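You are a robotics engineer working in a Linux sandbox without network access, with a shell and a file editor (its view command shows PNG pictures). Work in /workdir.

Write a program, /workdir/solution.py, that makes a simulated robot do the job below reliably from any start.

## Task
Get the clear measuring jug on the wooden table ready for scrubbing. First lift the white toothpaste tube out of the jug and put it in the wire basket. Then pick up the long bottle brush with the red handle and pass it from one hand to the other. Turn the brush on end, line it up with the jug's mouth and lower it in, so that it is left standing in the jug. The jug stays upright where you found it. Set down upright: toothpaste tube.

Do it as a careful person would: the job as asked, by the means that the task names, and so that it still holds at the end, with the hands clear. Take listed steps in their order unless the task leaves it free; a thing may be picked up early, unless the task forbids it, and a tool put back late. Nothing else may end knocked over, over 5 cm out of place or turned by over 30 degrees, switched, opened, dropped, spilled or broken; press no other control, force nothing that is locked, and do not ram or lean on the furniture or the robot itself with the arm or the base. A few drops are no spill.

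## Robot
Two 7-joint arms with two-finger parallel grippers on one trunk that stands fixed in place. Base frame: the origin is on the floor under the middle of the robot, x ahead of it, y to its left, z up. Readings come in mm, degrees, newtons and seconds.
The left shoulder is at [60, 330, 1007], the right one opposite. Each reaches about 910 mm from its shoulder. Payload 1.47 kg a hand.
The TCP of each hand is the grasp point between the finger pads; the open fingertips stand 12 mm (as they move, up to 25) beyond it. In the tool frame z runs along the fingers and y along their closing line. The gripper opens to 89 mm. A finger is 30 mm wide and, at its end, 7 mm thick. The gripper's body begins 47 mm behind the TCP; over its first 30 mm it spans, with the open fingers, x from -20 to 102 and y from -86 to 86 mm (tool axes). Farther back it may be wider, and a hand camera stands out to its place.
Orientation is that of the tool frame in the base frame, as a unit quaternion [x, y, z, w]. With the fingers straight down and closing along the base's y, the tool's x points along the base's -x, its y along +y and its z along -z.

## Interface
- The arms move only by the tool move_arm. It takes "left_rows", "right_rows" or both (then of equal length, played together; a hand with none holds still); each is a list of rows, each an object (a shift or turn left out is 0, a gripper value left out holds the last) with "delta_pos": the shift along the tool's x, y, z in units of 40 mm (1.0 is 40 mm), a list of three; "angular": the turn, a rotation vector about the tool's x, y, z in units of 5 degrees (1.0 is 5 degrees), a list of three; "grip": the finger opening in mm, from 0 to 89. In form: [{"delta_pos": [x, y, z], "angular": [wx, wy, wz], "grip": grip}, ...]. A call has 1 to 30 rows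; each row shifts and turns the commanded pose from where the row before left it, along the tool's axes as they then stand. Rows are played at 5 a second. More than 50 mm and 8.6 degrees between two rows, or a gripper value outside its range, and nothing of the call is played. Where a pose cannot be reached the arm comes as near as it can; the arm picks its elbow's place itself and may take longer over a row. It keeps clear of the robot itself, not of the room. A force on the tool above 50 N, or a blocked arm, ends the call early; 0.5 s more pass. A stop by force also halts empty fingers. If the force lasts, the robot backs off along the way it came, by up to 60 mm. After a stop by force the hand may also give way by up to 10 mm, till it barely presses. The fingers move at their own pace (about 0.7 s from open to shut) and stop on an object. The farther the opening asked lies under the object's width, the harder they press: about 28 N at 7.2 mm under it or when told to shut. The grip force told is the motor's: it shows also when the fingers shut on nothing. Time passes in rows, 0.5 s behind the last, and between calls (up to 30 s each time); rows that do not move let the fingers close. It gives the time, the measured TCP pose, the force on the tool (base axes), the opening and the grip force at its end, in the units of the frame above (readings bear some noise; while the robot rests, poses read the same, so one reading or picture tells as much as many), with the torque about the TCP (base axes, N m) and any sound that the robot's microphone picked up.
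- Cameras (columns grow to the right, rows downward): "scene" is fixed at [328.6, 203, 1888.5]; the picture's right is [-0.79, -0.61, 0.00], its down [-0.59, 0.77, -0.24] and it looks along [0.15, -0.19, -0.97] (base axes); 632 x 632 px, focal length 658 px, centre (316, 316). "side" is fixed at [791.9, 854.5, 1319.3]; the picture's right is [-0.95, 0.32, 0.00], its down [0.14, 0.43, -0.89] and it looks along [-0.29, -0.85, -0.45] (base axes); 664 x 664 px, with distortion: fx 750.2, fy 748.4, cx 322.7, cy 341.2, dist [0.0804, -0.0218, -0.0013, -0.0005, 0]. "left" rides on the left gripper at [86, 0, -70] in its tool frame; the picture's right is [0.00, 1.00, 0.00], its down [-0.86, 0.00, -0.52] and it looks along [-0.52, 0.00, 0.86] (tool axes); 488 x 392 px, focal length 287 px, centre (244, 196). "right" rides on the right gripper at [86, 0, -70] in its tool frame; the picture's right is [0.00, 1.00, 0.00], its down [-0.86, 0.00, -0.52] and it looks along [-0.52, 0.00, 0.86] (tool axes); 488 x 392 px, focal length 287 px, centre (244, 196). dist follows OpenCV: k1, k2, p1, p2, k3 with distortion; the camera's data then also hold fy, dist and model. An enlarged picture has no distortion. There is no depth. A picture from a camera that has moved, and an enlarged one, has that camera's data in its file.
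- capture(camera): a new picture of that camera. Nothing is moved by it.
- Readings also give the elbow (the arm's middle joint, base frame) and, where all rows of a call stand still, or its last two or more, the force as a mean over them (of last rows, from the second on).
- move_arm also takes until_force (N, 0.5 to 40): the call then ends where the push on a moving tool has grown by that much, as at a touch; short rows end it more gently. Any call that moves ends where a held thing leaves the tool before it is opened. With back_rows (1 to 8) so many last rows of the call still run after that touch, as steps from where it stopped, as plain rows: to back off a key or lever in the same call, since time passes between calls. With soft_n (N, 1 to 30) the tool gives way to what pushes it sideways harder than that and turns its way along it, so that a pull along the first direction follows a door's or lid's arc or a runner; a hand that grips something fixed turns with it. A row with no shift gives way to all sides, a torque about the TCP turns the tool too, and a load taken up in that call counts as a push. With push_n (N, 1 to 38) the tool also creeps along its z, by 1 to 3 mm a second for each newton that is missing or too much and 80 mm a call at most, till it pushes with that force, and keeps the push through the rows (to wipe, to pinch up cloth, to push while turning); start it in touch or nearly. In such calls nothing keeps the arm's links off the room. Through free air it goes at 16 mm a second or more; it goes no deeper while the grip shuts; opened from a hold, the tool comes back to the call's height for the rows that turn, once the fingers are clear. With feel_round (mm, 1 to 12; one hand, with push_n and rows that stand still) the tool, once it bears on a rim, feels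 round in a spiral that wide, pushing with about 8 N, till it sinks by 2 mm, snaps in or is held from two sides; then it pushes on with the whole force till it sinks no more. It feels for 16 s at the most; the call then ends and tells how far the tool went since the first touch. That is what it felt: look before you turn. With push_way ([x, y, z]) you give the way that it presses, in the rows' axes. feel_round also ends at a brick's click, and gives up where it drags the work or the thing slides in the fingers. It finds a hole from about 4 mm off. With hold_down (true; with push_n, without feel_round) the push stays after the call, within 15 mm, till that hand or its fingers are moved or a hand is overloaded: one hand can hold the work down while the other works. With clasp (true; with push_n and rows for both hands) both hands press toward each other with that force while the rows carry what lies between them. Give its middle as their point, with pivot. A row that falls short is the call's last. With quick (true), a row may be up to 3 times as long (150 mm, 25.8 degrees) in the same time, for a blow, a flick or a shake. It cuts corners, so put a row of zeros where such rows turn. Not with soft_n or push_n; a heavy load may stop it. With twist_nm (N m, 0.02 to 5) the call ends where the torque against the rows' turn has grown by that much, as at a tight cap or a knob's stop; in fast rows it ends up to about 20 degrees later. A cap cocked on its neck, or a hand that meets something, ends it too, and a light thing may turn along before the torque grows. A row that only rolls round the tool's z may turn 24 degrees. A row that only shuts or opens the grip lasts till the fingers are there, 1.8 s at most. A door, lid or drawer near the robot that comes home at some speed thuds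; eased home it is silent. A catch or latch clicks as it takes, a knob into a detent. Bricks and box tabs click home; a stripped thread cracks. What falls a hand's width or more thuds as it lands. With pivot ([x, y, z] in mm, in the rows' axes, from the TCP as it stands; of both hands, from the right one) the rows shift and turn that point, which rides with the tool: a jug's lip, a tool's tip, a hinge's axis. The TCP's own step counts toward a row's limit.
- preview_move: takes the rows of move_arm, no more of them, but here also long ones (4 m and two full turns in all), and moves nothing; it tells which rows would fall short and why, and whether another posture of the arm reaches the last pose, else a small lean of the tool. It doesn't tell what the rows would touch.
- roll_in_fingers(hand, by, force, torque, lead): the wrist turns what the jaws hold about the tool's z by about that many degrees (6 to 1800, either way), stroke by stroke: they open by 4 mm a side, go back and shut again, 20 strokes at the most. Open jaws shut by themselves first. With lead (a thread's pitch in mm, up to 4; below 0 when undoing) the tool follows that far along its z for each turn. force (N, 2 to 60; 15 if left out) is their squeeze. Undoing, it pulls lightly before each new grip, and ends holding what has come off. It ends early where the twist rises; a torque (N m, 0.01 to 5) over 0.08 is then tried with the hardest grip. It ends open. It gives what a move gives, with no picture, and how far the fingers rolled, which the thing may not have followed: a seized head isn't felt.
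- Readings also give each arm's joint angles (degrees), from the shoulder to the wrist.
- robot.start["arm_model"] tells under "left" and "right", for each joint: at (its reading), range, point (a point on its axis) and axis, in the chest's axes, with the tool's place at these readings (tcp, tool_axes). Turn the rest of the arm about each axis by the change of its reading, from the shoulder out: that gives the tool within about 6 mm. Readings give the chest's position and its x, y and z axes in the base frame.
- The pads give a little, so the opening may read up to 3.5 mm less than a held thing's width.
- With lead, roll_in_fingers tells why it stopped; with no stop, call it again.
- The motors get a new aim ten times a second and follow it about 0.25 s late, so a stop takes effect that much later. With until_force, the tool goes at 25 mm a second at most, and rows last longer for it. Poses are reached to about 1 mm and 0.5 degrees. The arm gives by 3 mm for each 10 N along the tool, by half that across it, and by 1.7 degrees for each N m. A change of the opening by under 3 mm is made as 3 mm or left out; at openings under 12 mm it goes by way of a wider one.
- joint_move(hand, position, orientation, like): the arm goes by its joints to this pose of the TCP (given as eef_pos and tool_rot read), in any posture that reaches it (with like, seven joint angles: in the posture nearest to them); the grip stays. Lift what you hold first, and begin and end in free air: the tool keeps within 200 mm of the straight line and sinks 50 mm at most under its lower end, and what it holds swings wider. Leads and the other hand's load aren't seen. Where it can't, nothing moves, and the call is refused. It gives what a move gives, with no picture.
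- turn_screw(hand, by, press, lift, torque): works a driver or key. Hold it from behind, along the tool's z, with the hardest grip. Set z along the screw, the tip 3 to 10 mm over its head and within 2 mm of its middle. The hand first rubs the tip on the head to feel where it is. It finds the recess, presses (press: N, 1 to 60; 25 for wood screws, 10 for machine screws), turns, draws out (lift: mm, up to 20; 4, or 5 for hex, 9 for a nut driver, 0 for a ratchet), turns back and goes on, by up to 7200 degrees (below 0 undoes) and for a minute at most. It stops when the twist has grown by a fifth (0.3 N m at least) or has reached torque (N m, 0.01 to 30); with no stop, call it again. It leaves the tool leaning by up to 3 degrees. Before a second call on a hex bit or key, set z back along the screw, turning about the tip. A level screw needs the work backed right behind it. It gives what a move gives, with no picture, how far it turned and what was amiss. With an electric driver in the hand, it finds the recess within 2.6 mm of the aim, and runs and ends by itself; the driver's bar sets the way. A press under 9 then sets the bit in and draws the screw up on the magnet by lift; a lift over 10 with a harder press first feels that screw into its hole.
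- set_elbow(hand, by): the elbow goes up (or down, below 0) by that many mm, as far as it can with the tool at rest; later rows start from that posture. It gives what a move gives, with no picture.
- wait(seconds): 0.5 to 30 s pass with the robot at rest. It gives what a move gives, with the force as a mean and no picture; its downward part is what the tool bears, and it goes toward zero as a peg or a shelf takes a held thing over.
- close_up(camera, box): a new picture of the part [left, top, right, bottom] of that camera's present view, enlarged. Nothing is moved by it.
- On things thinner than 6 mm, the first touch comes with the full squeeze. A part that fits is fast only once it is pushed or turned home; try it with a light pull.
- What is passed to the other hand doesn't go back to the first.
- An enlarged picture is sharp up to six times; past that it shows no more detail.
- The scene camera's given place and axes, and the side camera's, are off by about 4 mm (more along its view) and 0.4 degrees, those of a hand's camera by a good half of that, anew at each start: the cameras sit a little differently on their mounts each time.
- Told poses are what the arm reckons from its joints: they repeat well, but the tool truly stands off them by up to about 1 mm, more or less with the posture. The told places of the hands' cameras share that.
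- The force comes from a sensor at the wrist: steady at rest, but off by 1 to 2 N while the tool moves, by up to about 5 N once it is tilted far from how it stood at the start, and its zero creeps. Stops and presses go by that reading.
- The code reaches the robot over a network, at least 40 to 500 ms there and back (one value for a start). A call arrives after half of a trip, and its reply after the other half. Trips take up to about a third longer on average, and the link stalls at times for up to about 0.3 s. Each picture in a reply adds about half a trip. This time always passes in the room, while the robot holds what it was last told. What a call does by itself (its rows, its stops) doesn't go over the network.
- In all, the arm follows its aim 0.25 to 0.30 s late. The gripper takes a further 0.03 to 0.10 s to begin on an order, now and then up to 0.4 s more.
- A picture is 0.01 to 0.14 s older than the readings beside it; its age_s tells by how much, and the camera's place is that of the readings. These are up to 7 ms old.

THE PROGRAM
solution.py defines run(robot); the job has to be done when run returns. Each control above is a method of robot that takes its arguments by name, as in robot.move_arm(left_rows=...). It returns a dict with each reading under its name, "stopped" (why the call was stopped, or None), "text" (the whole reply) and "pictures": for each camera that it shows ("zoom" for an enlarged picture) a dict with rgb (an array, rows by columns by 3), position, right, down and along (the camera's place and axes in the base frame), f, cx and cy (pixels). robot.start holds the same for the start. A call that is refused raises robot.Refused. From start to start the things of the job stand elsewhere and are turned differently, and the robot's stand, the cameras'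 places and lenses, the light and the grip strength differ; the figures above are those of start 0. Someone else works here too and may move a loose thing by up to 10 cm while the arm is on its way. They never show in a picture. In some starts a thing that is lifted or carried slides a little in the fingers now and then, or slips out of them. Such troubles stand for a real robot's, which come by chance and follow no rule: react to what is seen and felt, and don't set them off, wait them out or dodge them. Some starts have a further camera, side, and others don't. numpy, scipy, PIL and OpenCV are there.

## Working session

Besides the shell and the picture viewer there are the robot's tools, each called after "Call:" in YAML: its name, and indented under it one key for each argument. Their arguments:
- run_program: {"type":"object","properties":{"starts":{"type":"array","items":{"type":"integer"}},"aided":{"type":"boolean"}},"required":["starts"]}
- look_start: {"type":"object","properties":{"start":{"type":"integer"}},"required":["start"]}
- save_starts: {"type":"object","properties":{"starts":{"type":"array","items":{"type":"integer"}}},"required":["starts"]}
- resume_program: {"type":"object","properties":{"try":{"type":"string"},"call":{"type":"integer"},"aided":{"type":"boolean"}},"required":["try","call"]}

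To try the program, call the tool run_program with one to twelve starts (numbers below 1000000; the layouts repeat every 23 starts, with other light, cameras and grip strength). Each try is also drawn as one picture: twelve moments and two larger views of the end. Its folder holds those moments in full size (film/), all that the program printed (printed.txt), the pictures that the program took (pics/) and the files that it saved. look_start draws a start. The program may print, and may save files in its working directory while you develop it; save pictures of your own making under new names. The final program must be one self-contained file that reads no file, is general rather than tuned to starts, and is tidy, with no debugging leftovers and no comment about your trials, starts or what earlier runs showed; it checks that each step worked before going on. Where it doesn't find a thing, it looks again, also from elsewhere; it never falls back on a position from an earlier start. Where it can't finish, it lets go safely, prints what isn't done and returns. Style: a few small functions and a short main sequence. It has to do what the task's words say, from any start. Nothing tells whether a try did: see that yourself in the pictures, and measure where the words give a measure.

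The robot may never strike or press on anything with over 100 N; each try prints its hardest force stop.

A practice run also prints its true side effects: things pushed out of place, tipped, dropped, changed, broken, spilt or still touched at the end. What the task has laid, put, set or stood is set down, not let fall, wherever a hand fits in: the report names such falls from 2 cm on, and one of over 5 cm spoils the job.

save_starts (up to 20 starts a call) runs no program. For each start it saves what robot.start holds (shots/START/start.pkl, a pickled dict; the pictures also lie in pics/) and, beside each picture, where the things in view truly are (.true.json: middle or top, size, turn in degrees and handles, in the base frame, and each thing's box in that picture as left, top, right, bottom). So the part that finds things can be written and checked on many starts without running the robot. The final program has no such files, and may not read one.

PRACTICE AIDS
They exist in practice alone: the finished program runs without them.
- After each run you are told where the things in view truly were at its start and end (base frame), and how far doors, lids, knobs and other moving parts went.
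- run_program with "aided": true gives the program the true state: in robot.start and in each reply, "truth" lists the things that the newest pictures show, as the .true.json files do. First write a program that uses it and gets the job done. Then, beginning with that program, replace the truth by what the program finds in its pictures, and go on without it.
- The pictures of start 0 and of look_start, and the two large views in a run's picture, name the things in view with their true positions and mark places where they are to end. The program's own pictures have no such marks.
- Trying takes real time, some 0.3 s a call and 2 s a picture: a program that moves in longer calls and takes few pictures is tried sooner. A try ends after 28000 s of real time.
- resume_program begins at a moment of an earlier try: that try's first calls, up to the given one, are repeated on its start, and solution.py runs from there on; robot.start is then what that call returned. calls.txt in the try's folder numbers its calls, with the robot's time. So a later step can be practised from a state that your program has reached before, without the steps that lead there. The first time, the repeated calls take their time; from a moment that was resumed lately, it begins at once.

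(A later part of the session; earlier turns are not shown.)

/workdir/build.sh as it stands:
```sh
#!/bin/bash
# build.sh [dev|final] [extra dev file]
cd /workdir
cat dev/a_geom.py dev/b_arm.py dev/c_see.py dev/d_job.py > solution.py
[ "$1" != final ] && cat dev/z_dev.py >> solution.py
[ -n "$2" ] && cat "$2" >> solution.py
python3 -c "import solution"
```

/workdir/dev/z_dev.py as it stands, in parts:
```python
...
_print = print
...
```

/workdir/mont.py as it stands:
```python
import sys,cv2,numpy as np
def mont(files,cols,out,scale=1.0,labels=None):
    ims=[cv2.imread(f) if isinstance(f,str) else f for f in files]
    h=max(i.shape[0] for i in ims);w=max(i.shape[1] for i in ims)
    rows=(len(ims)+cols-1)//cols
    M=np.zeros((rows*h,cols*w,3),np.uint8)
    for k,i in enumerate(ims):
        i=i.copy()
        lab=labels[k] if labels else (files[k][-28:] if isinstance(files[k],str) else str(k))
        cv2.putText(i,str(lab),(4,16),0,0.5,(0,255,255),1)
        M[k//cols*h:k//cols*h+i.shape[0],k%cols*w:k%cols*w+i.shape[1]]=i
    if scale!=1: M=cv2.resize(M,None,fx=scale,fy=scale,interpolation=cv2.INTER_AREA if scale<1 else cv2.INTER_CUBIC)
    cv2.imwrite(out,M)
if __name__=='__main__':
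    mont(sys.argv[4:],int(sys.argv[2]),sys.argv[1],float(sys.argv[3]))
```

Call:
run_program:
  starts: [248,249,250,251,252,253,254,255,256,257,258,259]

```text
start 248: the program ran to its end; ended at 252 s after 142 calls; force stops 0; side effects: none; picture: runs/048_start248/film.png
truly, at the start (base frame, mm): toothpaste tube middle [730.0, 123.0, 836.0], turned -90.0 degrees; basket top [577.0, -270.0, 755.0], turned 116.0 degrees; bottle brush middle [590.0, 357.0, 782.0], turned 81.0 degrees; measuring jug middle [730.0, 108.0, 822.0], turned -90.0 degrees
truly, at the end (base frame, mm): toothpaste tube middle [574.0, -269.0, 837.0], turned -84.0 degrees; basket top [577.0, -270.0, 755.0], turned 116.0 degrees; bottle brush middle [724.0, 133.0, 915.0], turned -55.0 degrees; measuring jug middle [730.0, 108.0, 822.0], turned -90.0 degrees; wire basket middle [577.0, -270.0, 825.0], turned 116.0 degrees; yellow bottle lid middle [994.0, 318.0, 907.0], turned to -0.0 degrees (shut 0.0, open 150.0)
truly, parts that move: navy bottle lid turns from 0 (shut) to 150 (open) degrees: -0 at the start, -0 to -0 on the way, -0 at the end; navy bottle lid turns from 0 (shut) to 150 (open) degrees: -0 at the start, -0 to -0 on the way, -0 at the end; cream bottle lid turns from 0 (shut) to 150 (open) degrees: -0 at the start, -0 to -0 on the way, -0 at the end; yellow bottle lid turns from 0 (shut) to 150 (open) degrees: -0 at the start, -0 to -0 on the way, -0 at the end; navy bottle lid turns from 0 (shut) to 150 (open) degrees: -0 at the start, -0 to -0 on the way, -0 at the end
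move_tube: the toothpaste tube slipped out of the right hand
move_brush: the brush slipped out of the left hand
Done.

start 249: the program ran to its end; ended at 172 s after 106 calls; force stops 0; side effects: none; picture: runs/048_start249/film.png
truly, at the start (base frame, mm): toothpaste tube middle [730.0, 132.0, 836.0], turned -90.0 degrees; basket top [558.0, -243.0, 755.0], turned -135.0 degrees; bottle brush middle [507.0, 210.0, 782.0], turned 78.0 degrees; measuring jug middle [730.0, 117.0, 822.0], turned -90.0 degrees
truly, at the end (base frame, mm): toothpaste tube middle [567.0, -252.0, 837.0], turned -80.0 degrees; basket top [558.0, -243.0, 755.0], turned -135.0 degrees; bottle brush middle [723.0, 139.0, 915.0], turned -41.0 degrees; measuring jug middle [730.0, 117.0, 822.0], turned -90.0 degrees; wire basket middle [558.0, -243.0, 825.0], turned -135.0 degrees; yellow bottle lid middle [994.0, 327.0, 907.0], turned to -0.0 degrees (shut 0.0, open 150.0)
truly, parts that move: navy bottle lid turns from 0 (shut) to 150 (open) degrees: -0 at the start, -0 to -0 on the way, -0 at the end; navy bottle lid turns from 0 (shut) to 150 (open) degrees: -0 at the start, -0 to -0 on the way, -0 at the end; cream bottle lid turns from 0 (shut) to 150 (open) degrees: -0 at the start, -0 to -0 on the way, -0 at the end; yellow bottle lid turns from 0 (shut) to 150 (open) degrees: -0 at the start, -0 to -0 on the way, -0 at the end; navy bottle lid turns from 0 (shut) to 150 (open) degrees: -0 at the start, -0 to -0 on the way, -0 at the end
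move_brush: the brush was not seen where it had been
Done.

start 250: the program ran to its end; ended at 167 s after 94 calls; force stops 0; side effects: none; picture: runs/048_start250/film.png
truly, at the start (base frame, mm): toothpaste tube middle [780.0, 26.0, 836.0], turned -90.0 degrees; basket top [582.0, -309.0, 755.0], turned 15.0 degrees; bottle brush middle [612.0, 358.0, 782.0], turned 82.0 degrees; measuring jug middle [780.0, 11.0, 822.0], turned -90.0 degrees
truly, at the end (base frame, mm): toothpaste tube middle [601.0, -325.0, 837.0], turned -89.0 degrees; basket top [582.0, -309.0, 755.0], turned 15.0 degrees; bottle brush middle [773.0, 38.0, 915.0], turned -65.0 degrees; measuring jug middle [780.0, 11.0, 822.0], turned -90.0 degrees; wire basket middle [582.0, -309.0, 825.0], turned 15.0 degrees; yellow bottle lid middle [1044.0, 221.0, 907.0], turned to -0.0 degrees (shut 0.0, open 150.0)
truly, parts that move: navy bottle lid turns from 0 (shut) to 150 (open) degrees: -0 at the start, -0 to -0 on the way, -0 at the end; navy bottle lid turns from 0 (shut) to 150 (open) degrees: -0 at the start, -0 to -0 on the way, -0 at the end; cream bottle lid turns from 0 (shut) to 150 (open) degrees: -0 at the start, -0 to -0 on the way, -0 at the end; yellow bottle lid turns from 0 (shut) to 150 (open) degrees: -0 at the start, -0 to -0 on the way, -0 at the end; navy bottle lid turns from 0 (shut) to 150 (open) degrees: -0 at the start, -0 to -0 on the way, -0 at the end
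Done.

start 251: the program ran to its end; ended at 148 s after 92 calls; force stops 0; side effects: none; picture: runs/048_start251/film.png
truly, at the start (base frame, mm): toothpaste tube middle [780.0, 97.0, 836.0], turned -90.0 degrees; basket top [582.0, -205.0, 755.0], turned 16.0 degrees; bottle brush middle [577.0, 353.0, 782.0], turned -135.0 degrees; measuring jug middle [780.0, 82.0, 822.0], turned -90.0 degrees; wire basket middle [582.0, -205.0, 825.0], turned 16.0 degrees
truly, at the end (base frame, mm): toothpaste tube middle [582.0, -208.0, 837.0], turned -73.0 degrees; basket top [582.0, -205.0, 755.0], turned 16.0 degrees; bottle brush middle [773.0, 101.0, 915.0], turned -60.0 degrees; measuring jug middle [780.0, 82.0, 822.0], turned -90.0 degrees; wire basket middle [582.0, -205.0, 825.0], turned 16.0 degrees; yellow bottle lid middle [1044.0, 293.0, 907.0], turned to -0.0 degrees (shut 0.0, open 150.0)
truly, parts that move: navy bottle lid turns from 0 (shut) to 150 (open) degrees: -0 at the start, -0 to -0 on the way, -0 at the end; cream bottle lid turns from 0 (shut) to 150 (open) degrees: -0 at the start, -0 to -0 on the way, -0 at the end; yellow bottle lid turns from 0 (shut) to 150 (open) degrees: -0 at the start, -0 to -0 on the way, -0 at the end; navy bottle lid turns from 0 (shut) to 150 (open) degrees: -0 at the start, -0 to -0 on the way, -0 at the end; navy bottle lid turns from 0 (shut) to 150 (open) degrees: -0 at the start, -0 to -0 on the way, -0 at the end
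Done.

start 252: the program ran to its end; ended at 157 s after 100 calls; force stops 0; side effects: none; picture: runs/048_start252/film.png
truly, at the start (base frame, mm): toothpaste tube middle [780.0, 43.0, 836.0], turned -90.0 degrees; basket top [590.0, -290.0, 755.0], turned -58.0 degrees; bottle brush middle [694.0, 224.0, 782.0], turned -24.0 degrees; measuring jug middle [780.0, 28.0, 822.0], turned -90.0 degrees
truly, at the end (base frame, mm): toothpaste tube middle [580.0, -292.0, 837.0], turned -87.0 degrees; basket top [590.0, -290.0, 755.0], turned -58.0 degrees; bottle brush middle [773.0, 56.0, 915.0], turned -62.0 degrees; measuring jug middle [780.0, 28.0, 822.0], turned -90.0 degrees; wire basket middle [590.0, -290.0, 825.0], turned -58.0 degrees; yellow bottle lid middle [1044.0, 239.0, 907.0], turned to -0.0 degrees (shut 0.0, open 150.0)
truly, parts that move: navy bottle lid turns from 0 (shut) to 150 (open) degrees: -0 at the start, -0 to -0 on the way, -0 at the end; navy bottle lid turns from 0 (shut) to 150 (open) degrees: -0 at the start, -0 to -0 on the way, -0 at the end; cream bottle lid turns from 0 (shut) to 150 (open) degrees: -0 at the start, -0 to -0 on the way, -0 at the end; yellow bottle lid turns from 0 (shut) to 150 (open) degrees: -0 at the start, -0 to -0 on the way, -0 at the end; navy bottle lid turns from 0 (shut) to 150 (open) degrees: -0 at the start, -0 to -0 on the way, -0 at the end
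Done.

start 253: the program ran to its end; ended at 180 s after 115 calls; force stops 0; side effects: none; picture: runs/048_start253/film.png
truly, at the start (base frame, mm): toothpaste tube middle [730.0, 131.0, 836.0], turned -90.0 degrees; basket top [506.0, -288.0, 755.0], turned 84.0 degrees; bottle brush middle [576.0, 270.0, 782.0], turned 105.0 degrees; measuring jug middle [730.0, 116.0, 822.0], turned -90.0 degrees; wire basket middle [506.0, -288.0, 825.0], turned 84.0 degrees
truly, at the end (base frame, mm): toothpaste tube middle [554.0, -296.0, 837.0], turned -84.0 degrees; basket top [506.0, -288.0, 755.0], turned 84.0 degrees; bottle brush middle [735.0, 137.0, 915.0], turned -103.0 degrees; measuring jug middle [730.0, 116.0, 822.0], turned -90.0 degrees; wire basket middle [506.0, -288.0, 825.0], turned 84.0 degrees; yellow bottle lid middle [994.0, 326.0, 907.0], turned to -0.0 degrees (shut 0.0, open 150.0)
truly, parts that move: navy bottle lid turns from 0 (shut) to 150 (open) degrees: -0 at the start, -0 to -0 on the way, -0 at the end; navy bottle lid turns from 0 (shut) to 150 (open) degrees: -0 at the start, -0 to -0 on the way, -0 at the end; yellow bottle lid turns from 0 (shut) to 150 (open) degrees: -0 at the start, -0 to -0 on the way, -0 at the end; cream bottle lid turns from 0 (shut) to 150 (open) degrees: -0 at the start, -0 to -0 on the way, -0 at the end; navy bottle lid turns from 0 (shut) to 150 (open) degrees: -0 at the start, -0 to -0 on the way, -0 at the end
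move_brush: the brush slipped out of the left hand
Done.

start 254: the program ran to its end; ended at 283 s after 158 calls; force stops 0; side effects: none; picture: runs/048_start254/film.png
truly, at the start (base frame, mm): toothpaste tube middle [680.0, -5.0, 836.0], turned -90.0 degrees; basket top [566.0, -420.0, 755.0], turned 103.0 degrees; bottle brush middle [609.0, 288.0, 782.0], turned -175.0 degrees; measuring jug middle [680.0, -20.0, 822.0], turned -90.0 degrees
truly, at the end (base frame, mm): toothpaste tube middle [589.0, -409.0, 837.0], turned -79.0 degrees; basket top [566.0, -420.0, 755.0], turned 103.0 degrees; bottle brush middle [692.0, 6.0, 915.0], turned -135.0 degrees; measuring jug middle [680.0, -20.0, 822.0], turned -90.0 degrees; yellow bottle lid middle [944.0, 190.0, 907.0], turned to -0.0 degrees (shut 0.0, open 150.0); wire basket middle [566.0, -420.0, 825.0], turned 103.0 degrees
truly, parts that move: navy bottle lid turns from 0 (shut) to 150 (open) degrees: -0 at the start, -0 to -0 on the way, -0 at the end; navy bottle lid turns from 0 (shut) to 150 (open) degrees: -0 at the start, -0 to -0 on the way, -0 at the end; cream bottle lid turns from 0 (shut) to 150 (open) degrees: -0 at the start, -0 to -0 on the way, -0 at the end; yellow bottle lid turns from 0 (shut) to 150 (open) degrees: -0 at the start, -0 to -0 on the way, -0 at the end; navy bottle lid turns from 0 (shut) to 150 (open) degrees: -0 at the start, -0 to -0 on the way, -0 at the end
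move_tube: the toothpaste tube slipped out of the right hand
move_brush: the brush slipped out of the left hand
Done.

start 255: the program ran to its end; ended at 181 s after 92 calls; force stops 0; side effects: none; picture: runs/048_start255/film.png
truly, at the start (base frame, mm): toothpaste tube middle [730.0, 119.0, 836.0], turned -90.0 degrees; basket top [536.0, -222.0, 755.0], turned -171.0 degrees; bottle brush middle [514.0, 156.0, 782.0], turned 82.0 degrees; measuring jug middle [730.0, 104.0, 822.0], turned -90.0 degrees; wire basket middle [536.0, -222.0, 825.0], turned -171.0 degrees
truly, at the end (base frame, mm): toothpaste tube middle [562.0, -215.0, 837.0], turned -78.0 degrees; basket top [536.0, -222.0, 755.0], turned -171.0 degrees; bottle brush middle [727.0, 125.0, 915.0], turned -67.0 degrees; measuring jug middle [730.0, 104.0, 822.0], turned -90.0 degrees; wire basket middle [536.0, -222.0, 825.0], turned -171.0 degrees; yellow bottle lid middle [994.0, 314.0, 907.0], turned to -0.0 degrees (shut 0.0, open 150.0)
truly, parts that move: navy bottle lid turns from 0 (shut) to 150 (open) degrees: -0 at the start, -0 to -0 on the way, -0 at the end; navy bottle lid turns from 0 (shut) to 150 (open) degrees: -0 at the start, -0 to -0 on the way, -0 at the end; cream bottle lid turns from 0 (shut) to 150 (open) degrees: -0 at the start, -0 to -0 on the way, -0 at the end; yellow bottle lid turns from 0 (shut) to 150 (open) degrees: -0 at the start, -0 to -0 on the way, -0 at the end; navy bottle lid turns from 0 (shut) to 150 (open) degrees: -0 at the start, -0 to -0 on the way, -0 at the end
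Done.

start 256: the program ran to its end; ended at 256 s after 154 calls; force stops 0; side effects: none; picture: runs/048_start256/film.png
truly, at the start (base frame, mm): toothpaste tube middle [730.0, 133.0, 836.0], turned -90.0 degrees; basket top [573.0, -214.0, 755.0], turned -84.0 degrees; bottle brush middle [658.0, 334.0, 782.0], turned -27.0 degrees; measuring jug middle [730.0, 118.0, 822.0], turned -90.0 degrees; wire basket middle [573.0, -214.0, 825.0], turned -84.0 degrees
truly, at the end (base frame, mm): toothpaste tube middle [616.0, -211.0, 837.0], turned -79.0 degrees; basket top [573.0, -214.0, 755.0], turned -84.0 degrees; bottle brush middle [723.0, 144.0, 915.0], turned -56.0 degrees; measuring jug middle [730.0, 118.0, 822.0], turned -90.0 degrees; wire basket middle [573.0, -214.0, 825.0], turned -84.0 degrees; yellow bottle lid middle [994.0, 328.0, 907.0], turned to -0.0 degrees (shut 0.0, open 150.0)
truly, parts that move: navy bottle lid turns from 0 (shut) to 150 (open) degrees: -0 at the start, -0 to -0 on the way, -0 at the end; navy bottle lid turns from 0 (shut) to 150 (open) degrees: -0 at the start, -0 to -0 on the way, -0 at the end; navy bottle lid turns from 0 (shut) to 150 (open) degrees: -0 at the start, -0 to -0 on the way, -0 at the end; yellow bottle lid turns from 0 (shut) to 150 (open) degrees: -0 at the start, -0 to -0 on the way, -0 at the end; cream bottle lid turns from 0 (shut) to 150 (open) degrees: -0 at the start, -0 to -0 on the way, -0 at the end
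move_tube: the toothpaste tube slipped out of the right hand
move_tube: the toothpaste tube slipped out of the right hand
Done.

start 257: the program ran to its end; ended at 168 s after 92 calls; force stops 0; side effects: none; picture: runs/048_start257/film.png
truly, at the start (base frame, mm): toothpaste tube middle [780.0, 93.0, 836.0], turned -90.0 degrees; basket top [593.0, -296.0, 755.0], turned -160.0 degrees; bottle brush middle [557.0, 207.0, 782.0], turned 100.0 degrees; measuring jug middle [780.0, 78.0, 822.0], turned -90.0 degrees
truly, at the end (base frame, mm): toothpaste tube middle [591.0, -297.0, 837.0], turned -84.0 degrees; basket top [593.0, -296.0, 755.0], turned -160.0 degrees; bottle brush middle [772.0, 100.0, 915.0], turned -61.0 degrees; measuring jug middle [780.0, 78.0, 822.0], turned -90.0 degrees; wire basket middle [593.0, -296.0, 825.0], turned -160.0 degrees; yellow bottle lid middle [1044.0, 289.0, 907.0], turned to -0.0 degrees (shut 0.0, open 150.0)
truly, parts that move: navy bottle lid turns from 0 (shut) to 150 (open) degrees: -0 at the start, -0 to -0 on the way, -0 at the end; navy bottle lid turns from 0 (shut) to 150 (open) degrees: -0 at the start, -0 to -0 on the way, -0 at the end; cream bottle lid turns from 0 (shut) to 150 (open) degrees: -0 at the start, -0 to -0 on the way, -0 at the end; yellow bottle lid turns from 0 (shut) to 150 (open) degrees: -0 at the start, -0 to -0 on the way, -0 at the end; navy bottle lid turns from 0 (shut) to 150 (open) degrees: -0 at the start, -0 to -0 on the way, -0 at the end
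Done.

start 258: the program ran to its end; ended at 746 s after 522 calls; force stops 0; side effects: none; picture: runs/048_start258/film.png
truly, at the start (base frame, mm): toothpaste tube middle [780.0, 96.0, 836.0], turned -90.0 degrees; basket top [595.0, -286.0, 755.0], turned 64.0 degrees; bottle brush middle [608.0, 226.0, 782.0], turned 174.0 degrees; measuring jug middle [780.0, 81.0, 822.0], turned -90.0 degrees
truly, at the end (base frame, mm): toothpaste tube middle [639.0, -302.0, 837.0], turned -88.0 degrees; basket top [594.0, -287.0, 755.0], turned 64.0 degrees; bottle brush middle [786.0, 97.0, 915.0], turned -143.0 degrees; measuring jug middle [780.0, 81.0, 822.0], turned -90.0 degrees; wire basket middle [594.0, -287.0, 825.0], turned 64.0 degrees; yellow bottle lid middle [1044.0, 291.0, 907.0], turned to -0.0 degrees (shut 0.0, open 150.0)
truly, parts that move: navy bottle lid turns from 0 (shut) to 150 (open) degrees: -0 at the start, -0 to -0 on the way, -0 at the end; navy bottle lid turns from 0 (shut) to 150 (open) degrees: -0 at the start, -0 to -0 on the way, -0 at the end; cream bottle lid turns from 0 (shut) to 150 (open) degrees: -0 at the start, -0 to -0 on the way, -0 at the end; yellow bottle lid turns from 0 (shut) to 150 (open) degrees: -0 at the start, -0 to -0 on the way, -0 at the end; navy bottle lid turns from 0 (shut) to 150 (open) degrees: -0 at the start, -0 to -0 on the way, -0 at the end
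move_tube: the toothpaste tube slipped out of the right hand
move_tube: the toothpaste tube slipped out of the right hand
move_tube: the toothpaste tube slipped out of the right hand
move_tube: the toothpaste tube slipped out of the right hand
move_tube: the toothpaste tube slipped out of the right hand
move_tube: the tube has slid down in the fingers
move_tube: the tube has slid down in the fingers
move_tube: the toothpaste tube was not seen where it had been
move_tube: the toothpaste tube slipped out of the right hand
move_tube: the toothpaste tube was not seen where it had been
move_brush: the brush slipped out of the left hand
Done.

start 259: the program ran to its end; ended at 217 s after 152 calls; force stops 0; side effects: none; picture: runs/048_start259/film.png
truly, at the start (base frame, mm): toothpaste tube middle [730.0, 108.0, 836.0], turned -90.0 degrees; basket top [582.0, -380.0, 755.0], turned 9.0 degrees; bottle brush middle [513.0, 145.0, 782.0], turned 122.0 degrees; measuring jug middle [730.0, 93.0, 822.0], turned -90.0 degrees
truly, at the end (base frame, mm): toothpaste tube middle [577.0, -380.0, 837.0], turned -95.0 degrees; basket top [582.0, -380.0, 755.0], turned 9.0 degrees; bottle brush middle [729.0, 118.0, 915.0], turned -58.0 degrees; measuring jug middle [730.0, 93.0, 822.0], turned -90.0 degrees; yellow bottle lid middle [994.0, 303.0, 907.0], turned to -0.0 degrees (shut 0.0, open 150.0)
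truly, parts that move: navy bottle lid turns from 0 (shut) to 150 (open) degrees: -0 at the start, -0 to -0 on the way, -0 at the end; navy bottle lid turns from 0 (shut) to 150 (open) degrees: -0 at the start, -0 to -0 on the way, -0 at the end; cream bottle lid turns from 0 (shut) to 150 (open) degrees: -0 at the start, -0 to -0 on the way, -0 at the end; yellow bottle lid turns from 0 (shut) to 150 (open) degrees: -0 at the start, -0 to -0 on the way, -0 at the end; navy bottle lid turns from 0 (shut) to 150 (open) degrees: -0 at the start, -0 to -0 on the way, -0 at the end
move_tube: the toothpaste tube slipped out of the right hand
move_tube: the toothpaste tube slipped out of the right hand
Done.
```

```bash
cd /workdir && cmp solution.py old/solution_048.py
```

```text
(no output)
```

Call:
run_program:
  starts: [260,261,262,263,264,265,266,267,268,269,270]

```text
start 260: the program ran to its end; ended at 186 s after 92 calls; force stops 0; side effects: none; picture: runs/049_start260/film.png
truly, at the start (base frame, mm): toothpaste tube middle [730.0, 130.0, 836.0], turned -90.0 degrees; basket top [573.0, -114.0, 755.0], turned -178.0 degrees; bottle brush middle [569.0, 223.0, 782.0], turned -99.0 degrees; measuring jug middle [730.0, 115.0, 822.0], turned -90.0 degrees; wire basket middle [573.0, -114.0, 825.0], turned -178.0 degrees
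truly, at the end (base frame, mm): toothpaste tube middle [575.0, -112.0, 837.0], turned -66.0 degrees; basket top [573.0, -114.0, 755.0], turned -178.0 degrees; bottle brush middle [722.0, 140.0, 915.0], turned -55.0 degrees; measuring jug middle [730.0, 115.0, 822.0], turned -90.0 degrees; wire basket middle [573.0, -114.0, 825.0], turned -178.0 degrees; yellow bottle lid middle [994.0, 326.0, 907.0], turned to -0.0 degrees (shut 0.0, open 150.0)
truly, parts that move: navy bottle lid turns from 0 (shut) to 150 (open) degrees: -0 at the start, -0 to -0 on the way, -0 at the end; navy bottle lid turns from 0 (shut) to 150 (open) degrees: -0 at the start, -0 to -0 on the way, -0 at the end; cream bottle lid turns from 0 (shut) to 150 (open) degrees: -0 at the start, -0 to -0 on the way, -0 at the end; yellow bottle lid turns from 0 (shut) to 150 (open) degrees: -0 at the start, -0 to -0 on the way, -0 at the end; navy bottle lid turns from 0 (shut) to 150 (open) degrees: -0 at the start, -0 to -0 on the way, -0 at the end
Done.

start 261: the program ran to its end; ended at 160 s after 95 calls; force stops 0; side effects: none; picture: runs/049_start261/film.png
truly, at the start (base frame, mm): toothpaste tube middle [730.0, 2.0, 836.0], turned -90.0 degrees; basket top [506.0, -266.0, 755.0], turned 94.0 degrees; bottle brush middle [475.0, 255.0, 782.0], turned -100.0 degrees; measuring jug middle [730.0, -13.0, 822.0], turned -90.0 degrees; wire basket middle [506.0, -266.0, 825.0], turned 94.0 degrees
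truly, at the end (base frame, mm): toothpaste tube middle [552.0, -265.0, 837.0], turned -79.0 degrees; basket top [506.0, -266.0, 755.0], turned 94.0 degrees; bottle brush middle [725.0, 11.0, 915.0], turned -65.0 degrees; measuring jug middle [730.0, -13.0, 822.0], turned -90.0 degrees; wire basket middle [506.0, -266.0, 825.0], turned 94.0 degrees; yellow bottle lid middle [994.0, 197.0, 907.0], turned to -0.0 degrees (shut 0.0, open 150.0)
truly, parts that move: navy bottle lid turns from 0 (shut) to 150 (open) degrees: -0 at the start, -0 to -0 on the way, -0 at the end; cream bottle lid turns from 0 (shut) to 150 (open) degrees: -0 at the start, -0 to -0 on the way, -0 at the end; yellow bottle lid turns from 0 (shut) to 150 (open) degrees: -0 at the start, -0 to -0 on the way, -0 at the end; navy bottle lid turns from 0 (shut) to 150 (open) degrees: -0 at the start, -0 to -0 on the way, -0 at the end; navy bottle lid turns from 0 (shut) to 150 (open) degrees: -0 at the start, -0 to -0 on the way, -0 at the end
Done.

start 262: the program ran to its end; ended at 187 s after 120 calls; force stops 0; side effects: none; picture: runs/049_start262/film.png
truly, at the start (base frame, mm): toothpaste tube middle [780.0, 71.0, 836.0], turned -90.0 degrees; basket top [620.0, -336.0, 755.0], turned -107.0 degrees; bottle brush middle [620.0, 190.0, 782.0], turned 89.0 degrees; measuring jug middle [780.0, 56.0, 822.0], turned -90.0 degrees
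truly, at the end (base frame, mm): toothpaste tube middle [648.0, -347.0, 837.0], turned -90.0 degrees; basket top [620.0, -336.0, 755.0], turned -107.0 degrees; bottle brush middle [778.0, 80.0, 915.0], turned -45.0 degrees; measuring jug middle [780.0, 56.0, 822.0], turned -90.0 degrees; wire basket middle [620.0, -336.0, 825.0], turned -107.0 degrees; yellow bottle lid middle [1044.0, 266.0, 907.0], turned to -0.0 degrees (shut 0.0, open 150.0)
truly, parts that move: navy bottle lid turns from 0 (shut) to 150 (open) degrees: -0 at the start, -0 to -0 on the way, -0 at the end; navy bottle lid turns from 0 (shut) to 150 (open) degrees: -0 at the start, -0 to -0 on the way, -0 at the end; cream bottle lid turns from 0 (shut) to 150 (open) degrees: -0 at the start, -0 to -0 on the way, -0 at the end; yellow bottle lid turns from 0 (shut) to 150 (open) degrees: -0 at the start, -0 to -0 on the way, -0 at the end; navy bottle lid turns from 0 (shut) to 150 (open) degrees: -0 at the start, -0 to -0 on the way, -0 at the end
move_brush: the brush was not seen where it had been
Done.

start 263: the program ran to its end; ended at 327 s after 178 calls; force stops 0; side effects: none; picture: runs/049_start263/film.png
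truly, at the start (base frame, mm): toothpaste tube middle [730.0, 74.0, 836.0], turned -90.0 degrees; basket top [509.0, -226.0, 755.0], turned 82.0 degrees; bottle brush middle [466.0, 155.0, 782.0], turned -94.0 degrees; measuring jug middle [730.0, 59.0, 822.0], turned -90.0 degrees; wire basket middle [509.0, -226.0, 825.0], turned 82.0 degrees
truly, at the end (base frame, mm): toothpaste tube middle [554.0, -220.0, 837.0], turned -79.0 degrees; basket top [511.0, -228.0, 755.0], turned 82.0 degrees; bottle brush middle [720.0, 76.0, 915.0], turned -58.0 degrees; measuring jug middle [730.0, 59.0, 822.0], turned -90.0 degrees; wire basket middle [511.0, -228.0, 825.0], turned 82.0 degrees; yellow bottle lid middle [994.0, 270.0, 907.0], turned to -0.0 degrees (shut 0.0, open 150.0)
truly, parts that move: navy bottle lid turns from 0 (shut) to 150 (open) degrees: -0 at the start, -0 to -0 on the way, -0 at the end; navy bottle lid turns from 0 (shut) to 150 (open) degrees: -0 at the start, -0 to -0 on the way, -0 at the end; yellow bottle lid turns from 0 (shut) to 150 (open) degrees: -0 at the start, -0 to -0 on the way, -0 at the end; cream bottle lid turns from 0 (shut) to 150 (open) degrees: -0 at the start, -0 to -0 on the way, -0 at the end; navy bottle lid turns from 0 (shut) to 150 (open) degrees: -0 at the start, -0 to -0 on the way, -0 at the end
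move_tube: the toothpaste tube slipped out of the right hand
Done.

start 264: the program ran to its end; ended at 150 s after 97 calls; force stops 0; side effects: none; picture: runs/049_start264/film.png
truly, at the start (base frame, mm): toothpaste tube middle [730.0, 9.0, 836.0], turned -90.0 degrees; basket top [583.0, -437.0, 755.0], turned 157.0 degrees; bottle brush middle [524.0, 228.0, 782.0], turned 48.0 degrees; measuring jug middle [730.0, -6.0, 822.0], turned -90.0 degrees
truly, at the end (base frame, mm): toothpaste tube middle [583.0, -437.0, 837.0], turned -99.0 degrees; basket top [583.0, -437.0, 755.0], turned 157.0 degrees; bottle brush middle [732.0, 13.0, 915.0], turned -65.0 degrees; measuring jug middle [730.0, -6.0, 822.0], turned -90.0 degrees; yellow bottle lid middle [994.0, 204.0, 907.0], turned to -0.0 degrees (shut 0.0, open 150.0)
truly, parts that move: navy bottle lid turns from 0 (shut) to 150 (open) degrees: -0 at the start, -0 to -0 on the way, -0 at the end; navy bottle lid turns from 0 (shut) to 150 (open) degrees: -0 at the start, -0 to -0 on the way, -0 at the end; cream bottle lid turns from 0 (shut) to 150 (open) degrees: -0 at the start, -0 to -0 on the way, -0 at the end; yellow bottle lid turns from 0 (shut) to 150 (open) degrees: -0 at the start, -0 to -0 on the way, -0 at the end; navy bottle lid turns from 0 (shut) to 150 (open) degrees: -0 at the start, -0 to -0 on the way, -0 at the end
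Done.

start 265: the program ran to its end; ended at 182 s after 95 calls; force stops 0; side effects: none; picture: runs/049_start265/film.png
truly, at the start (base frame, mm): toothpaste tube middle [730.0, 93.0, 836.0], turned -90.0 degrees; basket top [572.0, -363.0, 755.0], turned -38.0 degrees; bottle brush middle [575.0, 143.0, 782.0], turned -88.0 degrees; measuring jug middle [730.0, 78.0, 822.0], turned -90.0 degrees
truly, at the end (base frame, mm): toothpaste tube middle [575.0, -348.0, 837.0], turned -87.0 degrees; basket top [572.0, -363.0, 755.0], turned -38.0 degrees; bottle brush middle [726.0, 101.0, 915.0], turned -58.0 degrees; measuring jug middle [730.0, 78.0, 822.0], turned -90.0 degrees; yellow bottle lid middle [994.0, 289.0, 907.0], turned to -0.0 degrees (shut 0.0, open 150.0)
truly, parts that move: navy bottle lid turns from 0 (shut) to 150 (open) degrees: -0 at the start, -0 to -0 on the way, -0 at the end; navy bottle lid turns from 0 (shut) to 150 (open) degrees: -0 at the start, -0 to -0 on the way, -0 at the end; cream bottle lid turns from 0 (shut) to 150 (open) degrees: -0 at the start, -0 to -0 on the way, -0 at the end; yellow bottle lid turns from 0 (shut) to 150 (open) degrees: -0 at the start, -0 to -0 on the way, -0 at the end; navy bottle lid turns from 0 (shut) to 150 (open) degrees: -0 at the start, -0 to -0 on the way, -0 at the end
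Done.

start 266: the program ran to its end; ended at 861 s after 476 calls; force stops 0; side effects: toothpaste tube tipped; picture: runs/049_start266/film.png
truly, at the start (base frame, mm): toothpaste tube middle [730.0, 185.0, 836.0], turned -90.0 degrees; basket top [535.0, -164.0, 755.0], turned -126.0 degrees; bottle brush middle [592.0, 326.0, 782.0], turned -177.0 degrees; measuring jug middle [730.0, 170.0, 822.0], turned -90.0 degrees; wire basket middle [535.0, -164.0, 825.0], turned -126.0 degrees
truly, at the end (base frame, mm): toothpaste tube middle [658.0, -25.0, 761.0], turned 41.0 degrees; basket top [534.0, -164.0, 755.0], turned -126.0 degrees; bottle brush middle [592.0, 326.0, 782.0], turned -177.0 degrees; measuring jug middle [730.0, 170.0, 822.0], turned -90.0 degrees; wire basket middle [534.0, -164.0, 825.0], turned -126.0 degrees
truly, parts that move: navy bottle lid turns from 0 (shut) to 150 (open) degrees: -0 at the start, -0 to -0 on the way, -0 at the end; navy bottle lid turns from 0 (shut) to 150 (open) degrees: -0 at the start, -0 to -0 on the way, -0 at the end; cream bottle lid turns from 0 (shut) to 150 (open) degrees: -0 at the start, -0 to -0 on the way, -0 at the end; yellow bottle lid turns from 0 (shut) to 150 (open) degrees: -0 at the start, -0 to -0 on the way, -0 at the end; navy bottle lid turns from 0 (shut) to 150 (open) degrees: -0 at the start, -0 to -0 on the way, -0 at the end
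move_tube: the toothpaste tube slipped out of the right hand
move_tube: the toothpaste tube slipped out of the right hand
move_tube: the toothpaste tube slipped out of the right hand
move_tube: the toothpaste tube slipped out of the right hand
move_tube: the toothpaste tube slipped out of the right hand
move_tube: the toothpaste tube slipped out of the right hand
move_tube: the right hand finds no room to take or put the thing as it is
move_tube: the right hand finds no room to take or put the thing as it is
move_tube: the right hand finds no room to take or put the thing as it is
move_tube: the right hand finds no room to take or put the thing as it is
move_tube: the right hand finds no room to take or put the thing as it is
move_tube: the right hand finds no room to take or put the thing as it is
move_tube: the right hand finds no room to take or put the thing as it is
move_tube: the right hand finds no room to take or put the thing as it is
move_tube: the right hand finds no room to take or put the thing as it is
move_tube: the right hand finds no room to take or put the thing as it is
move_tube: the right hand finds no room to take or put the thing as it is
move_tube: the right hand finds no room to take or put the thing as it is
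move_tube: the right hand finds no room to take or put the thing as it is
move_tube: the right hand finds no room to take or put the thing as it is
Not done: the tube is not standing in the basket, and the brush is not in the jug.

start 267: the program ran to its end; ended at 168 s after 93 calls; force stops 0; side effects: none; picture: runs/049_start267/film.png
truly, at the start (base frame, mm): toothpaste tube middle [730.0, 93.0, 836.0], turned -90.0 degrees; basket top [653.0, -263.0, 755.0], turned 93.0 degrees; bottle brush middle [560.0, 198.0, 782.0], turned 85.0 degrees; measuring jug middle [730.0, 78.0, 822.0], turned -90.0 degrees
truly, at the end (base frame, mm): toothpaste tube middle [687.0, -262.0, 837.0], turned -81.0 degrees; basket top [653.0, -263.0, 755.0], turned 93.0 degrees; bottle brush middle [727.0, 98.0, 915.0], turned -63.0 degrees; measuring jug middle [730.0, 78.0, 822.0], turned -90.0 degrees; wire basket middle [653.0, -263.0, 825.0], turned 93.0 degrees; yellow bottle lid middle [994.0, 289.0, 907.0], turned to -0.0 degrees (shut 0.0, open 150.0)
truly, parts that move: navy bottle lid turns from 0 (shut) to 150 (open) degrees: -0 at the start, -0 to -0 on the way, -0 at the end; navy bottle lid turns from 0 (shut) to 150 (open) degrees: -0 at the start, -0 to -0 on the way, -0 at the end; cream bottle lid turns from 0 (shut) to 150 (open) degrees: -0 at the start, -0 to -0 on the way, -0 at the end; yellow bottle lid turns from 0 (shut) to 150 (open) degrees: -0 at the start, -0 to -0 on the way, -0 at the end; navy bottle lid turns from 0 (shut) to 150 (open) degrees: -0 at the start, -0 to -0 on the way, -0 at the end
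Done.

start 268: the program ran to its end; ended at 197 s after 127 calls; force stops 0; side effects: none; picture: runs/049_start268/film.png
truly, at the start (base frame, mm): toothpaste tube middle [730.0, 58.0, 836.0], turned -90.0 degrees; basket top [551.0, -227.0, 755.0], turned -1.0 degrees; bottle brush middle [683.0, 281.0, 782.0], turned -10.0 degrees; measuring jug middle [730.0, 43.0, 822.0], turned -90.0 degrees
truly, at the end (base frame, mm): toothpaste tube middle [568.0, -231.0, 837.0], turned -78.0 degrees; basket top [551.0, -227.0, 755.0], turned -1.0 degrees; bottle brush middle [722.0, 61.0, 915.0], turned -63.0 degrees; measuring jug middle [730.0, 43.0, 822.0], turned -90.0 degrees; wire basket middle [551.0, -227.0, 825.0], turned -1.0 degrees; yellow bottle lid middle [994.0, 254.0, 907.0], turned to -0.0 degrees (shut 0.0, open 150.0)
truly, parts that move: navy bottle lid turns from 0 (shut) to 150 (open) degrees: -0 at the start, -0 to -0 on the way, -0 at the end; navy bottle lid turns from 0 (shut) to 150 (open) degrees: -0 at the start, -0 to -0 on the way, -0 at the end; cream bottle lid turns from 0 (shut) to 150 (open) degrees: -0 at the start, -0 to -0 on the way, -0 at the end; yellow bottle lid turns from 0 (shut) to 150 (open) degrees: -0 at the start, -0 to -0 on the way, -0 at the end; navy bottle lid turns from 0 (shut) to 150 (open) degrees: -0 at the start, -0 to -0 on the way, -0 at the end
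move_brush: the brush slipped out of the left hand
move_brush: the brush slipped out of the left hand
Done.

start 269: the program ran to its end; ended at 905 s after 599 calls; force stops 0; side effects: bottle brush on the floor; picture: runs/049_start269/film.png
truly, at the start (base frame, mm): toothpaste tube middle [730.0, 32.0, 836.0], turned -90.0 degrees; basket top [601.0, -350.0, 755.0], turned 179.0 degrees; bottle brush middle [622.0, 354.0, 782.0], turned 81.0 degrees; measuring jug middle [730.0, 17.0, 822.0], turned -90.0 degrees; wire basket middle [601.0, -350.0, 825.0], turned 179.0 degrees
truly, at the end (base frame, mm): toothpaste tube middle [605.0, -353.0, 837.0], turned -91.0 degrees; basket top [601.0, -350.0, 755.0], turned 179.0 degrees; bottle brush middle [130.0, 562.0, 15.0], turned -51.0 degrees; measuring jug middle [730.0, 17.0, 822.0], turned -90.0 degrees; wire basket middle [601.0, -350.0, 825.0], turned 179.0 degrees
truly, parts that move: navy bottle lid turns from 0 (shut) to 150 (open) degrees: -0 at the start, -0 to -0 on the way, -0 at the end; navy bottle lid turns from 0 (shut) to 150 (open) degrees: -0 at the start, -0 to -0 on the way, -0 at the end; cream bottle lid turns from 0 (shut) to 150 (open) degrees: -0 at the start, -0 to -0 on the way, -0 at the end; yellow bottle lid turns from 0 (shut) to 150 (open) degrees: -0 at the start, -0 to -0 on the way, -0 at the end; navy bottle lid turns from 0 (shut) to 150 (open) degrees: -0 at the start, -0 to -0 on the way, -0 at the end
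move_brush: the brush slipped out of the left hand
move_brush: the brush was not found
move_brush: the brush was not found
move_brush: the brush was not found
move_brush: the brush was not found
move_brush: the brush was not found
move_brush: the brush was not found
move_brush: the brush was not found
move_brush: the brush was not found
move_brush: the brush was not found
move_brush: the brush was not found
move_brush: the brush was not found
move_brush: the brush was not found
move_brush: the brush was not found
move_brush: the brush was not found
move_brush: the brush was not found
move_brush: the brush was not found
move_brush: the brush was not found
move_brush: the brush was not found
move_brush: the brush was not found
Not done: the brush is not standing in the jug.

start 270: the program ran to its end; ended at 150 s after 98 calls; force stops 0; side effects: none; picture: runs/049_start270/film.png
truly, at the start (base frame, mm): toothpaste tube middle [780.0, -13.0, 836.0], turned -90.0 degrees; basket top [650.0, -402.0, 755.0], turned 8.0 degrees; bottle brush middle [677.0, 269.0, 782.0], turned 27.0 degrees; measuring jug middle [780.0, -28.0, 822.0], turned -90.0 degrees
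truly, at the end (base frame, mm): toothpaste tube middle [650.0, -405.0, 837.0], turned -98.0 degrees; basket top [650.0, -402.0, 755.0], turned 8.0 degrees; bottle brush middle [775.0, -3.0, 915.0], turned -68.0 degrees; measuring jug middle [780.0, -28.0, 822.0], turned -90.0 degrees; wire basket middle [650.0, -402.0, 825.0], turned 8.0 degrees; yellow bottle lid middle [1044.0, 182.0, 907.0], turned to -0.0 degrees (shut 0.0, open 150.0)
truly, parts that move: navy bottle lid turns from 0 (shut) to 150 (open) degrees: -0 at the start, -0 to -0 on the way, -0 at the end; navy bottle lid turns from 0 (shut) to 150 (open) degrees: -0 at the start, -0 to -0 on the way, -0 at the end; cream bottle lid turns from 0 (shut) to 150 (open) degrees: -0 at the start, -0 to -0 on the way, -0 at the end; yellow bottle lid turns from 0 (shut) to 150 (open) degrees: -0 at the start, -0 to -0 on the way, -0 at the end; navy bottle lid turns from 0 (shut) to 150 (open) degrees: -0 at the start, -0 to -0 on the way, -0 at the end
Done.
```

```bash
cd /workdir; sed -n 40,75p runs/049_start269/calls.txt | tr '\n' ';'; ls runs/049_start269/pics/*.png | sed 's/.*\///' | tr '\n' ' ' | cut -c300-1100; ls runs/049_start269/film; python3 mont.py v/m266.png 2 0.8 runs/049_start266/film/11_*.png runs/049_start269/film/02_*.png
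```

```text
40 72.6 s wait;41 73.8 s move_arm;42 76.0 s move_arm;43 78.5 s joint_move;44 78.8 s capture;45 79.1 s capture;46 83.4 s close_up;47 83.8 s close_up;48 88.2 s joint_move;49 90.0 s joint_move;50 93.1 s joint_move;51 93.3 s capture;52 94.0 s close_up;53 94.5 s capture;54 96.7 s close_up;55 99.9 s joint_move;56 101.2 s move_arm;57 101.5 s capture;58 104.1 s move_arm;59 104.4 s capture;60 107.6 s move_arm;61 109.1 s move_arm;62 110.9 s move_arm;63 113.1 s joint_move;64 114.5 s move_arm;65 117.5 s move_arm;66 121.6 s joint_move;67 123.6 s joint_move;68 123.9 s capture;69 124.6 s close_up;70 125.1 s capture;71 127.4 s close_up;72 127.9 s capture;73 130.1 s close_up;74 132.0 s joint_move;75 132.2 s capture;om.png 043_left.png 044_zoom.png 056_left.png 057_right.png 058_zoom.png 059_zoom.png 065_left.png 066_zoom.png 067_left.png 068_zoom.png 072_left.png 075_left.png 086_left.png 088_zoom.png 089_left.png 090_zoom.png 091_scene.png 092_zoom.png 094_left.png 095_zoom.png 096_scene.png 097_zoom.png 099_left.png 100_zoom.png 102_scene.png 103_zoom.png 105_left.png 106_zoom.png 107_scene.png 108_zoom.png 110_left.png 111_zoom.png 112_scene.png 113_zoom.png 118_left.png 119_zoom.png 120_left.png 121_zoom.png 122_scene.png 123_zoom.png 125_left.png 126_zoom.png 127_scene.png 128_zoom.png 130_left.png 131_zoom.png 132_scene.png 133_zoom.png 135_left.png 136_zoom.png 137_scene.png 138_zoom.png 140_left.png 141_zoom.png 142_scene.png 143_zoom.png 146_left.png 147_zoom.png 148_left.png 149_zoom.png 150
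00_0s.png
01_216s.png
02_421s.png
03_559s.png
04_626s.png
05_692s.png
06_761s.png
07_787s.png
08_819s.png
09_851s.png
10_880s.png
11_905s.png
```

View /workdir/v/m266.png

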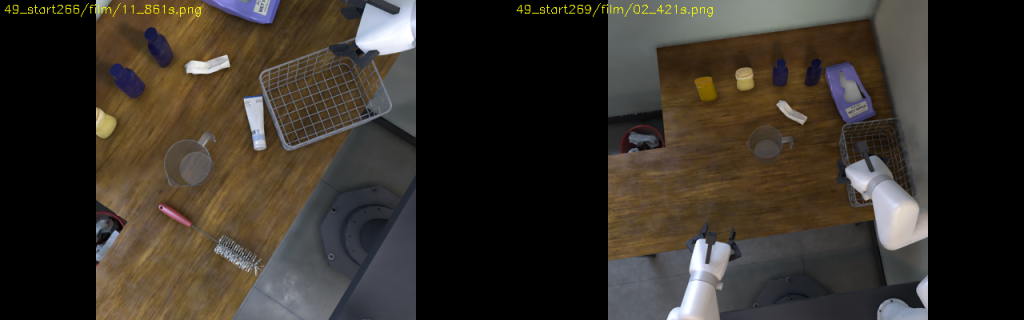

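```bash
cd /workdir && cat > dev/x5.py <<'EOF'

def run(robot):
    s = robot.start
    for k in ("time_s", "left_eef_pos", "left_tool_rot", "left_joint angles", "left_opening", "stopped"):
        _print(k, s.get(k))
    _print([l for l in s.get("text", "").split("\n") if ": [" not in l])
    for i in range(3):
        r = robot.capture(camera="scene")
        _print([(t["centre"], t["yaw"], t["tilt"]) for t in r.get("truth", []) if t["name"] == "bottle brush"])
EOF
./build.sh dev dev/x5.py
```

```text
(no output)
```

Call:
resume_program:
  try: "049_start269"
  call: 62
  aided: true

```text
start 269: the program ran to its end; ended at 112 s after 3 calls; force stops 0; side effects: bottle brush is still touched; picture: runs/050_start269/film.png
truly, at the start (base frame, mm): toothpaste tube middle [730.0, 32.0, 836.0], turned -90.0 degrees; basket top [601.0, -350.0, 755.0], turned 179.0 degrees; bottle brush middle [622.0, 354.0, 782.0], turned 81.0 degrees; measuring jug middle [730.0, 17.0, 822.0], turned -90.0 degrees; wire basket middle [601.0, -350.0, 825.0], turned 179.0 degrees
truly, at the end (base frame, mm): toothpaste tube middle [605.0, -353.0, 837.0], turned -91.0 degrees; basket top [601.0, -350.0, 755.0], turned 179.0 degrees; bottle brush middle [620.0, 354.0, 857.0], turned 81.0 degrees; measuring jug middle [730.0, 17.0, 822.0], turned -90.0 degrees; wire basket middle [601.0, -350.0, 825.0], turned 179.0 degrees; yellow bottle middle [994.0, 227.0, 827.0], turned -88.0 degrees; yellow bottle lid middle [994.0, 227.0, 907.0], turned to -0.0 degrees (shut 0.0, open 150.0)
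truly, parts that move: navy bottle lid turns from 0 (shut) to 150 (open) degrees: -0 at the start, -0 to -0 on the way, -0 at the end; navy bottle lid turns from 0 (shut) to 150 (open) degrees: -0 at the start, -0 to -0 on the way, -0 at the end; cream bottle lid turns from 0 (shut) to 150 (open) degrees: -0 at the start, -0 to -0 on the way, -0 at the end; yellow bottle lid turns from 0 (shut) to 150 (open) degrees: -0 at the start, -0 to -0 on the way, -0 at the end; navy bottle lid turns from 0 (shut) to 150 (open) degrees: -0 at the start, -0 to -0 on the way, -0 at the end
time_s 110.9
left_eef_pos [613.7, 327.0, 855.7]
left_tool_rot [0.765, 0.643, 0.032, -0.028]
left_joint angles [3.4, 22.6, -1.6, 106.6, -5.5, 50.4, 85.5]
left_opening 3.1
stopped None
['time_s: 110.9', 'left_opening: 3.1', 'left_finger_force: 24.6', 'right_opening: 71.6', 'right_finger_force: 0.0']
[([620.0, 354.0, 857.0], 81.0, 2)]
[([620.0, 354.0, 857.0], 81.0, 2)]
[([620.0, 354.0, 857.0], 81.0, 2)]
```

Call:
resume_program:
  try: "049_start269"
  call: 63
  aided: true

```text
start 269: the program ran to its end; ended at 115 s after 3 calls; force stops 0; side effects: bottle brush is still touched; picture: runs/051_start269/film.png
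truly, at the start (base frame, mm): toothpaste tube middle [730.0, 32.0, 836.0], turned -90.0 degrees; basket top [601.0, -350.0, 755.0], turned 179.0 degrees; bottle brush middle [622.0, 354.0, 782.0], turned 81.0 degrees; measuring jug middle [730.0, 17.0, 822.0], turned -90.0 degrees; wire basket middle [601.0, -350.0, 825.0], turned 179.0 degrees
truly, at the end (base frame, mm): toothpaste tube middle [605.0, -353.0, 837.0], turned -91.0 degrees; basket top [601.0, -350.0, 755.0], turned 179.0 degrees; bottle brush middle [564.0, 231.0, 864.0], turned 113.0 degrees; measuring jug middle [730.0, 17.0, 822.0], turned -90.0 degrees; wire basket middle [601.0, -350.0, 825.0], turned 179.0 degrees; yellow bottle lid middle [994.0, 227.0, 907.0], turned to -0.0 degrees (shut 0.0, open 150.0); yellow bottle middle [994.0, 227.0, 827.0], turned -88.0 degrees; wet wipe middle [879.0, -86.0, 759.0], its own corners [[890.0, -67.0, 756.0], [925.0, -45.0, 753.0], [830.0, -133.0, 772.0], [838.0, -145.0, 750.0]], 27% lying open
truly, parts that move: yellow bottle lid turns from 0 (shut) to 150 (open) degrees: -0 at the start, -0 to -0 on the way, -0 at the end
time_s 113.3
left_eef_pos [572.5, 204.2, 864.7]
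left_tool_rot [0.548, 0.78, -0.244, -0.176]
left_joint angles [4.5, 44.5, 3.6, 70.3, 12.6, 96.9, 115.6]
left_opening 3.1
stopped None
['time_s: 113.3', 'left_opening: 3.1', 'left_finger_force: 24.6', 'right_opening: 71.6', 'right_finger_force: 0.0']
[([564.0, 231.0, 864.0], 113.0, 33)]
[([564.0, 231.0, 864.0], 113.0, 33)]
[([564.0, 231.0, 864.0], 113.0, 33)]
```

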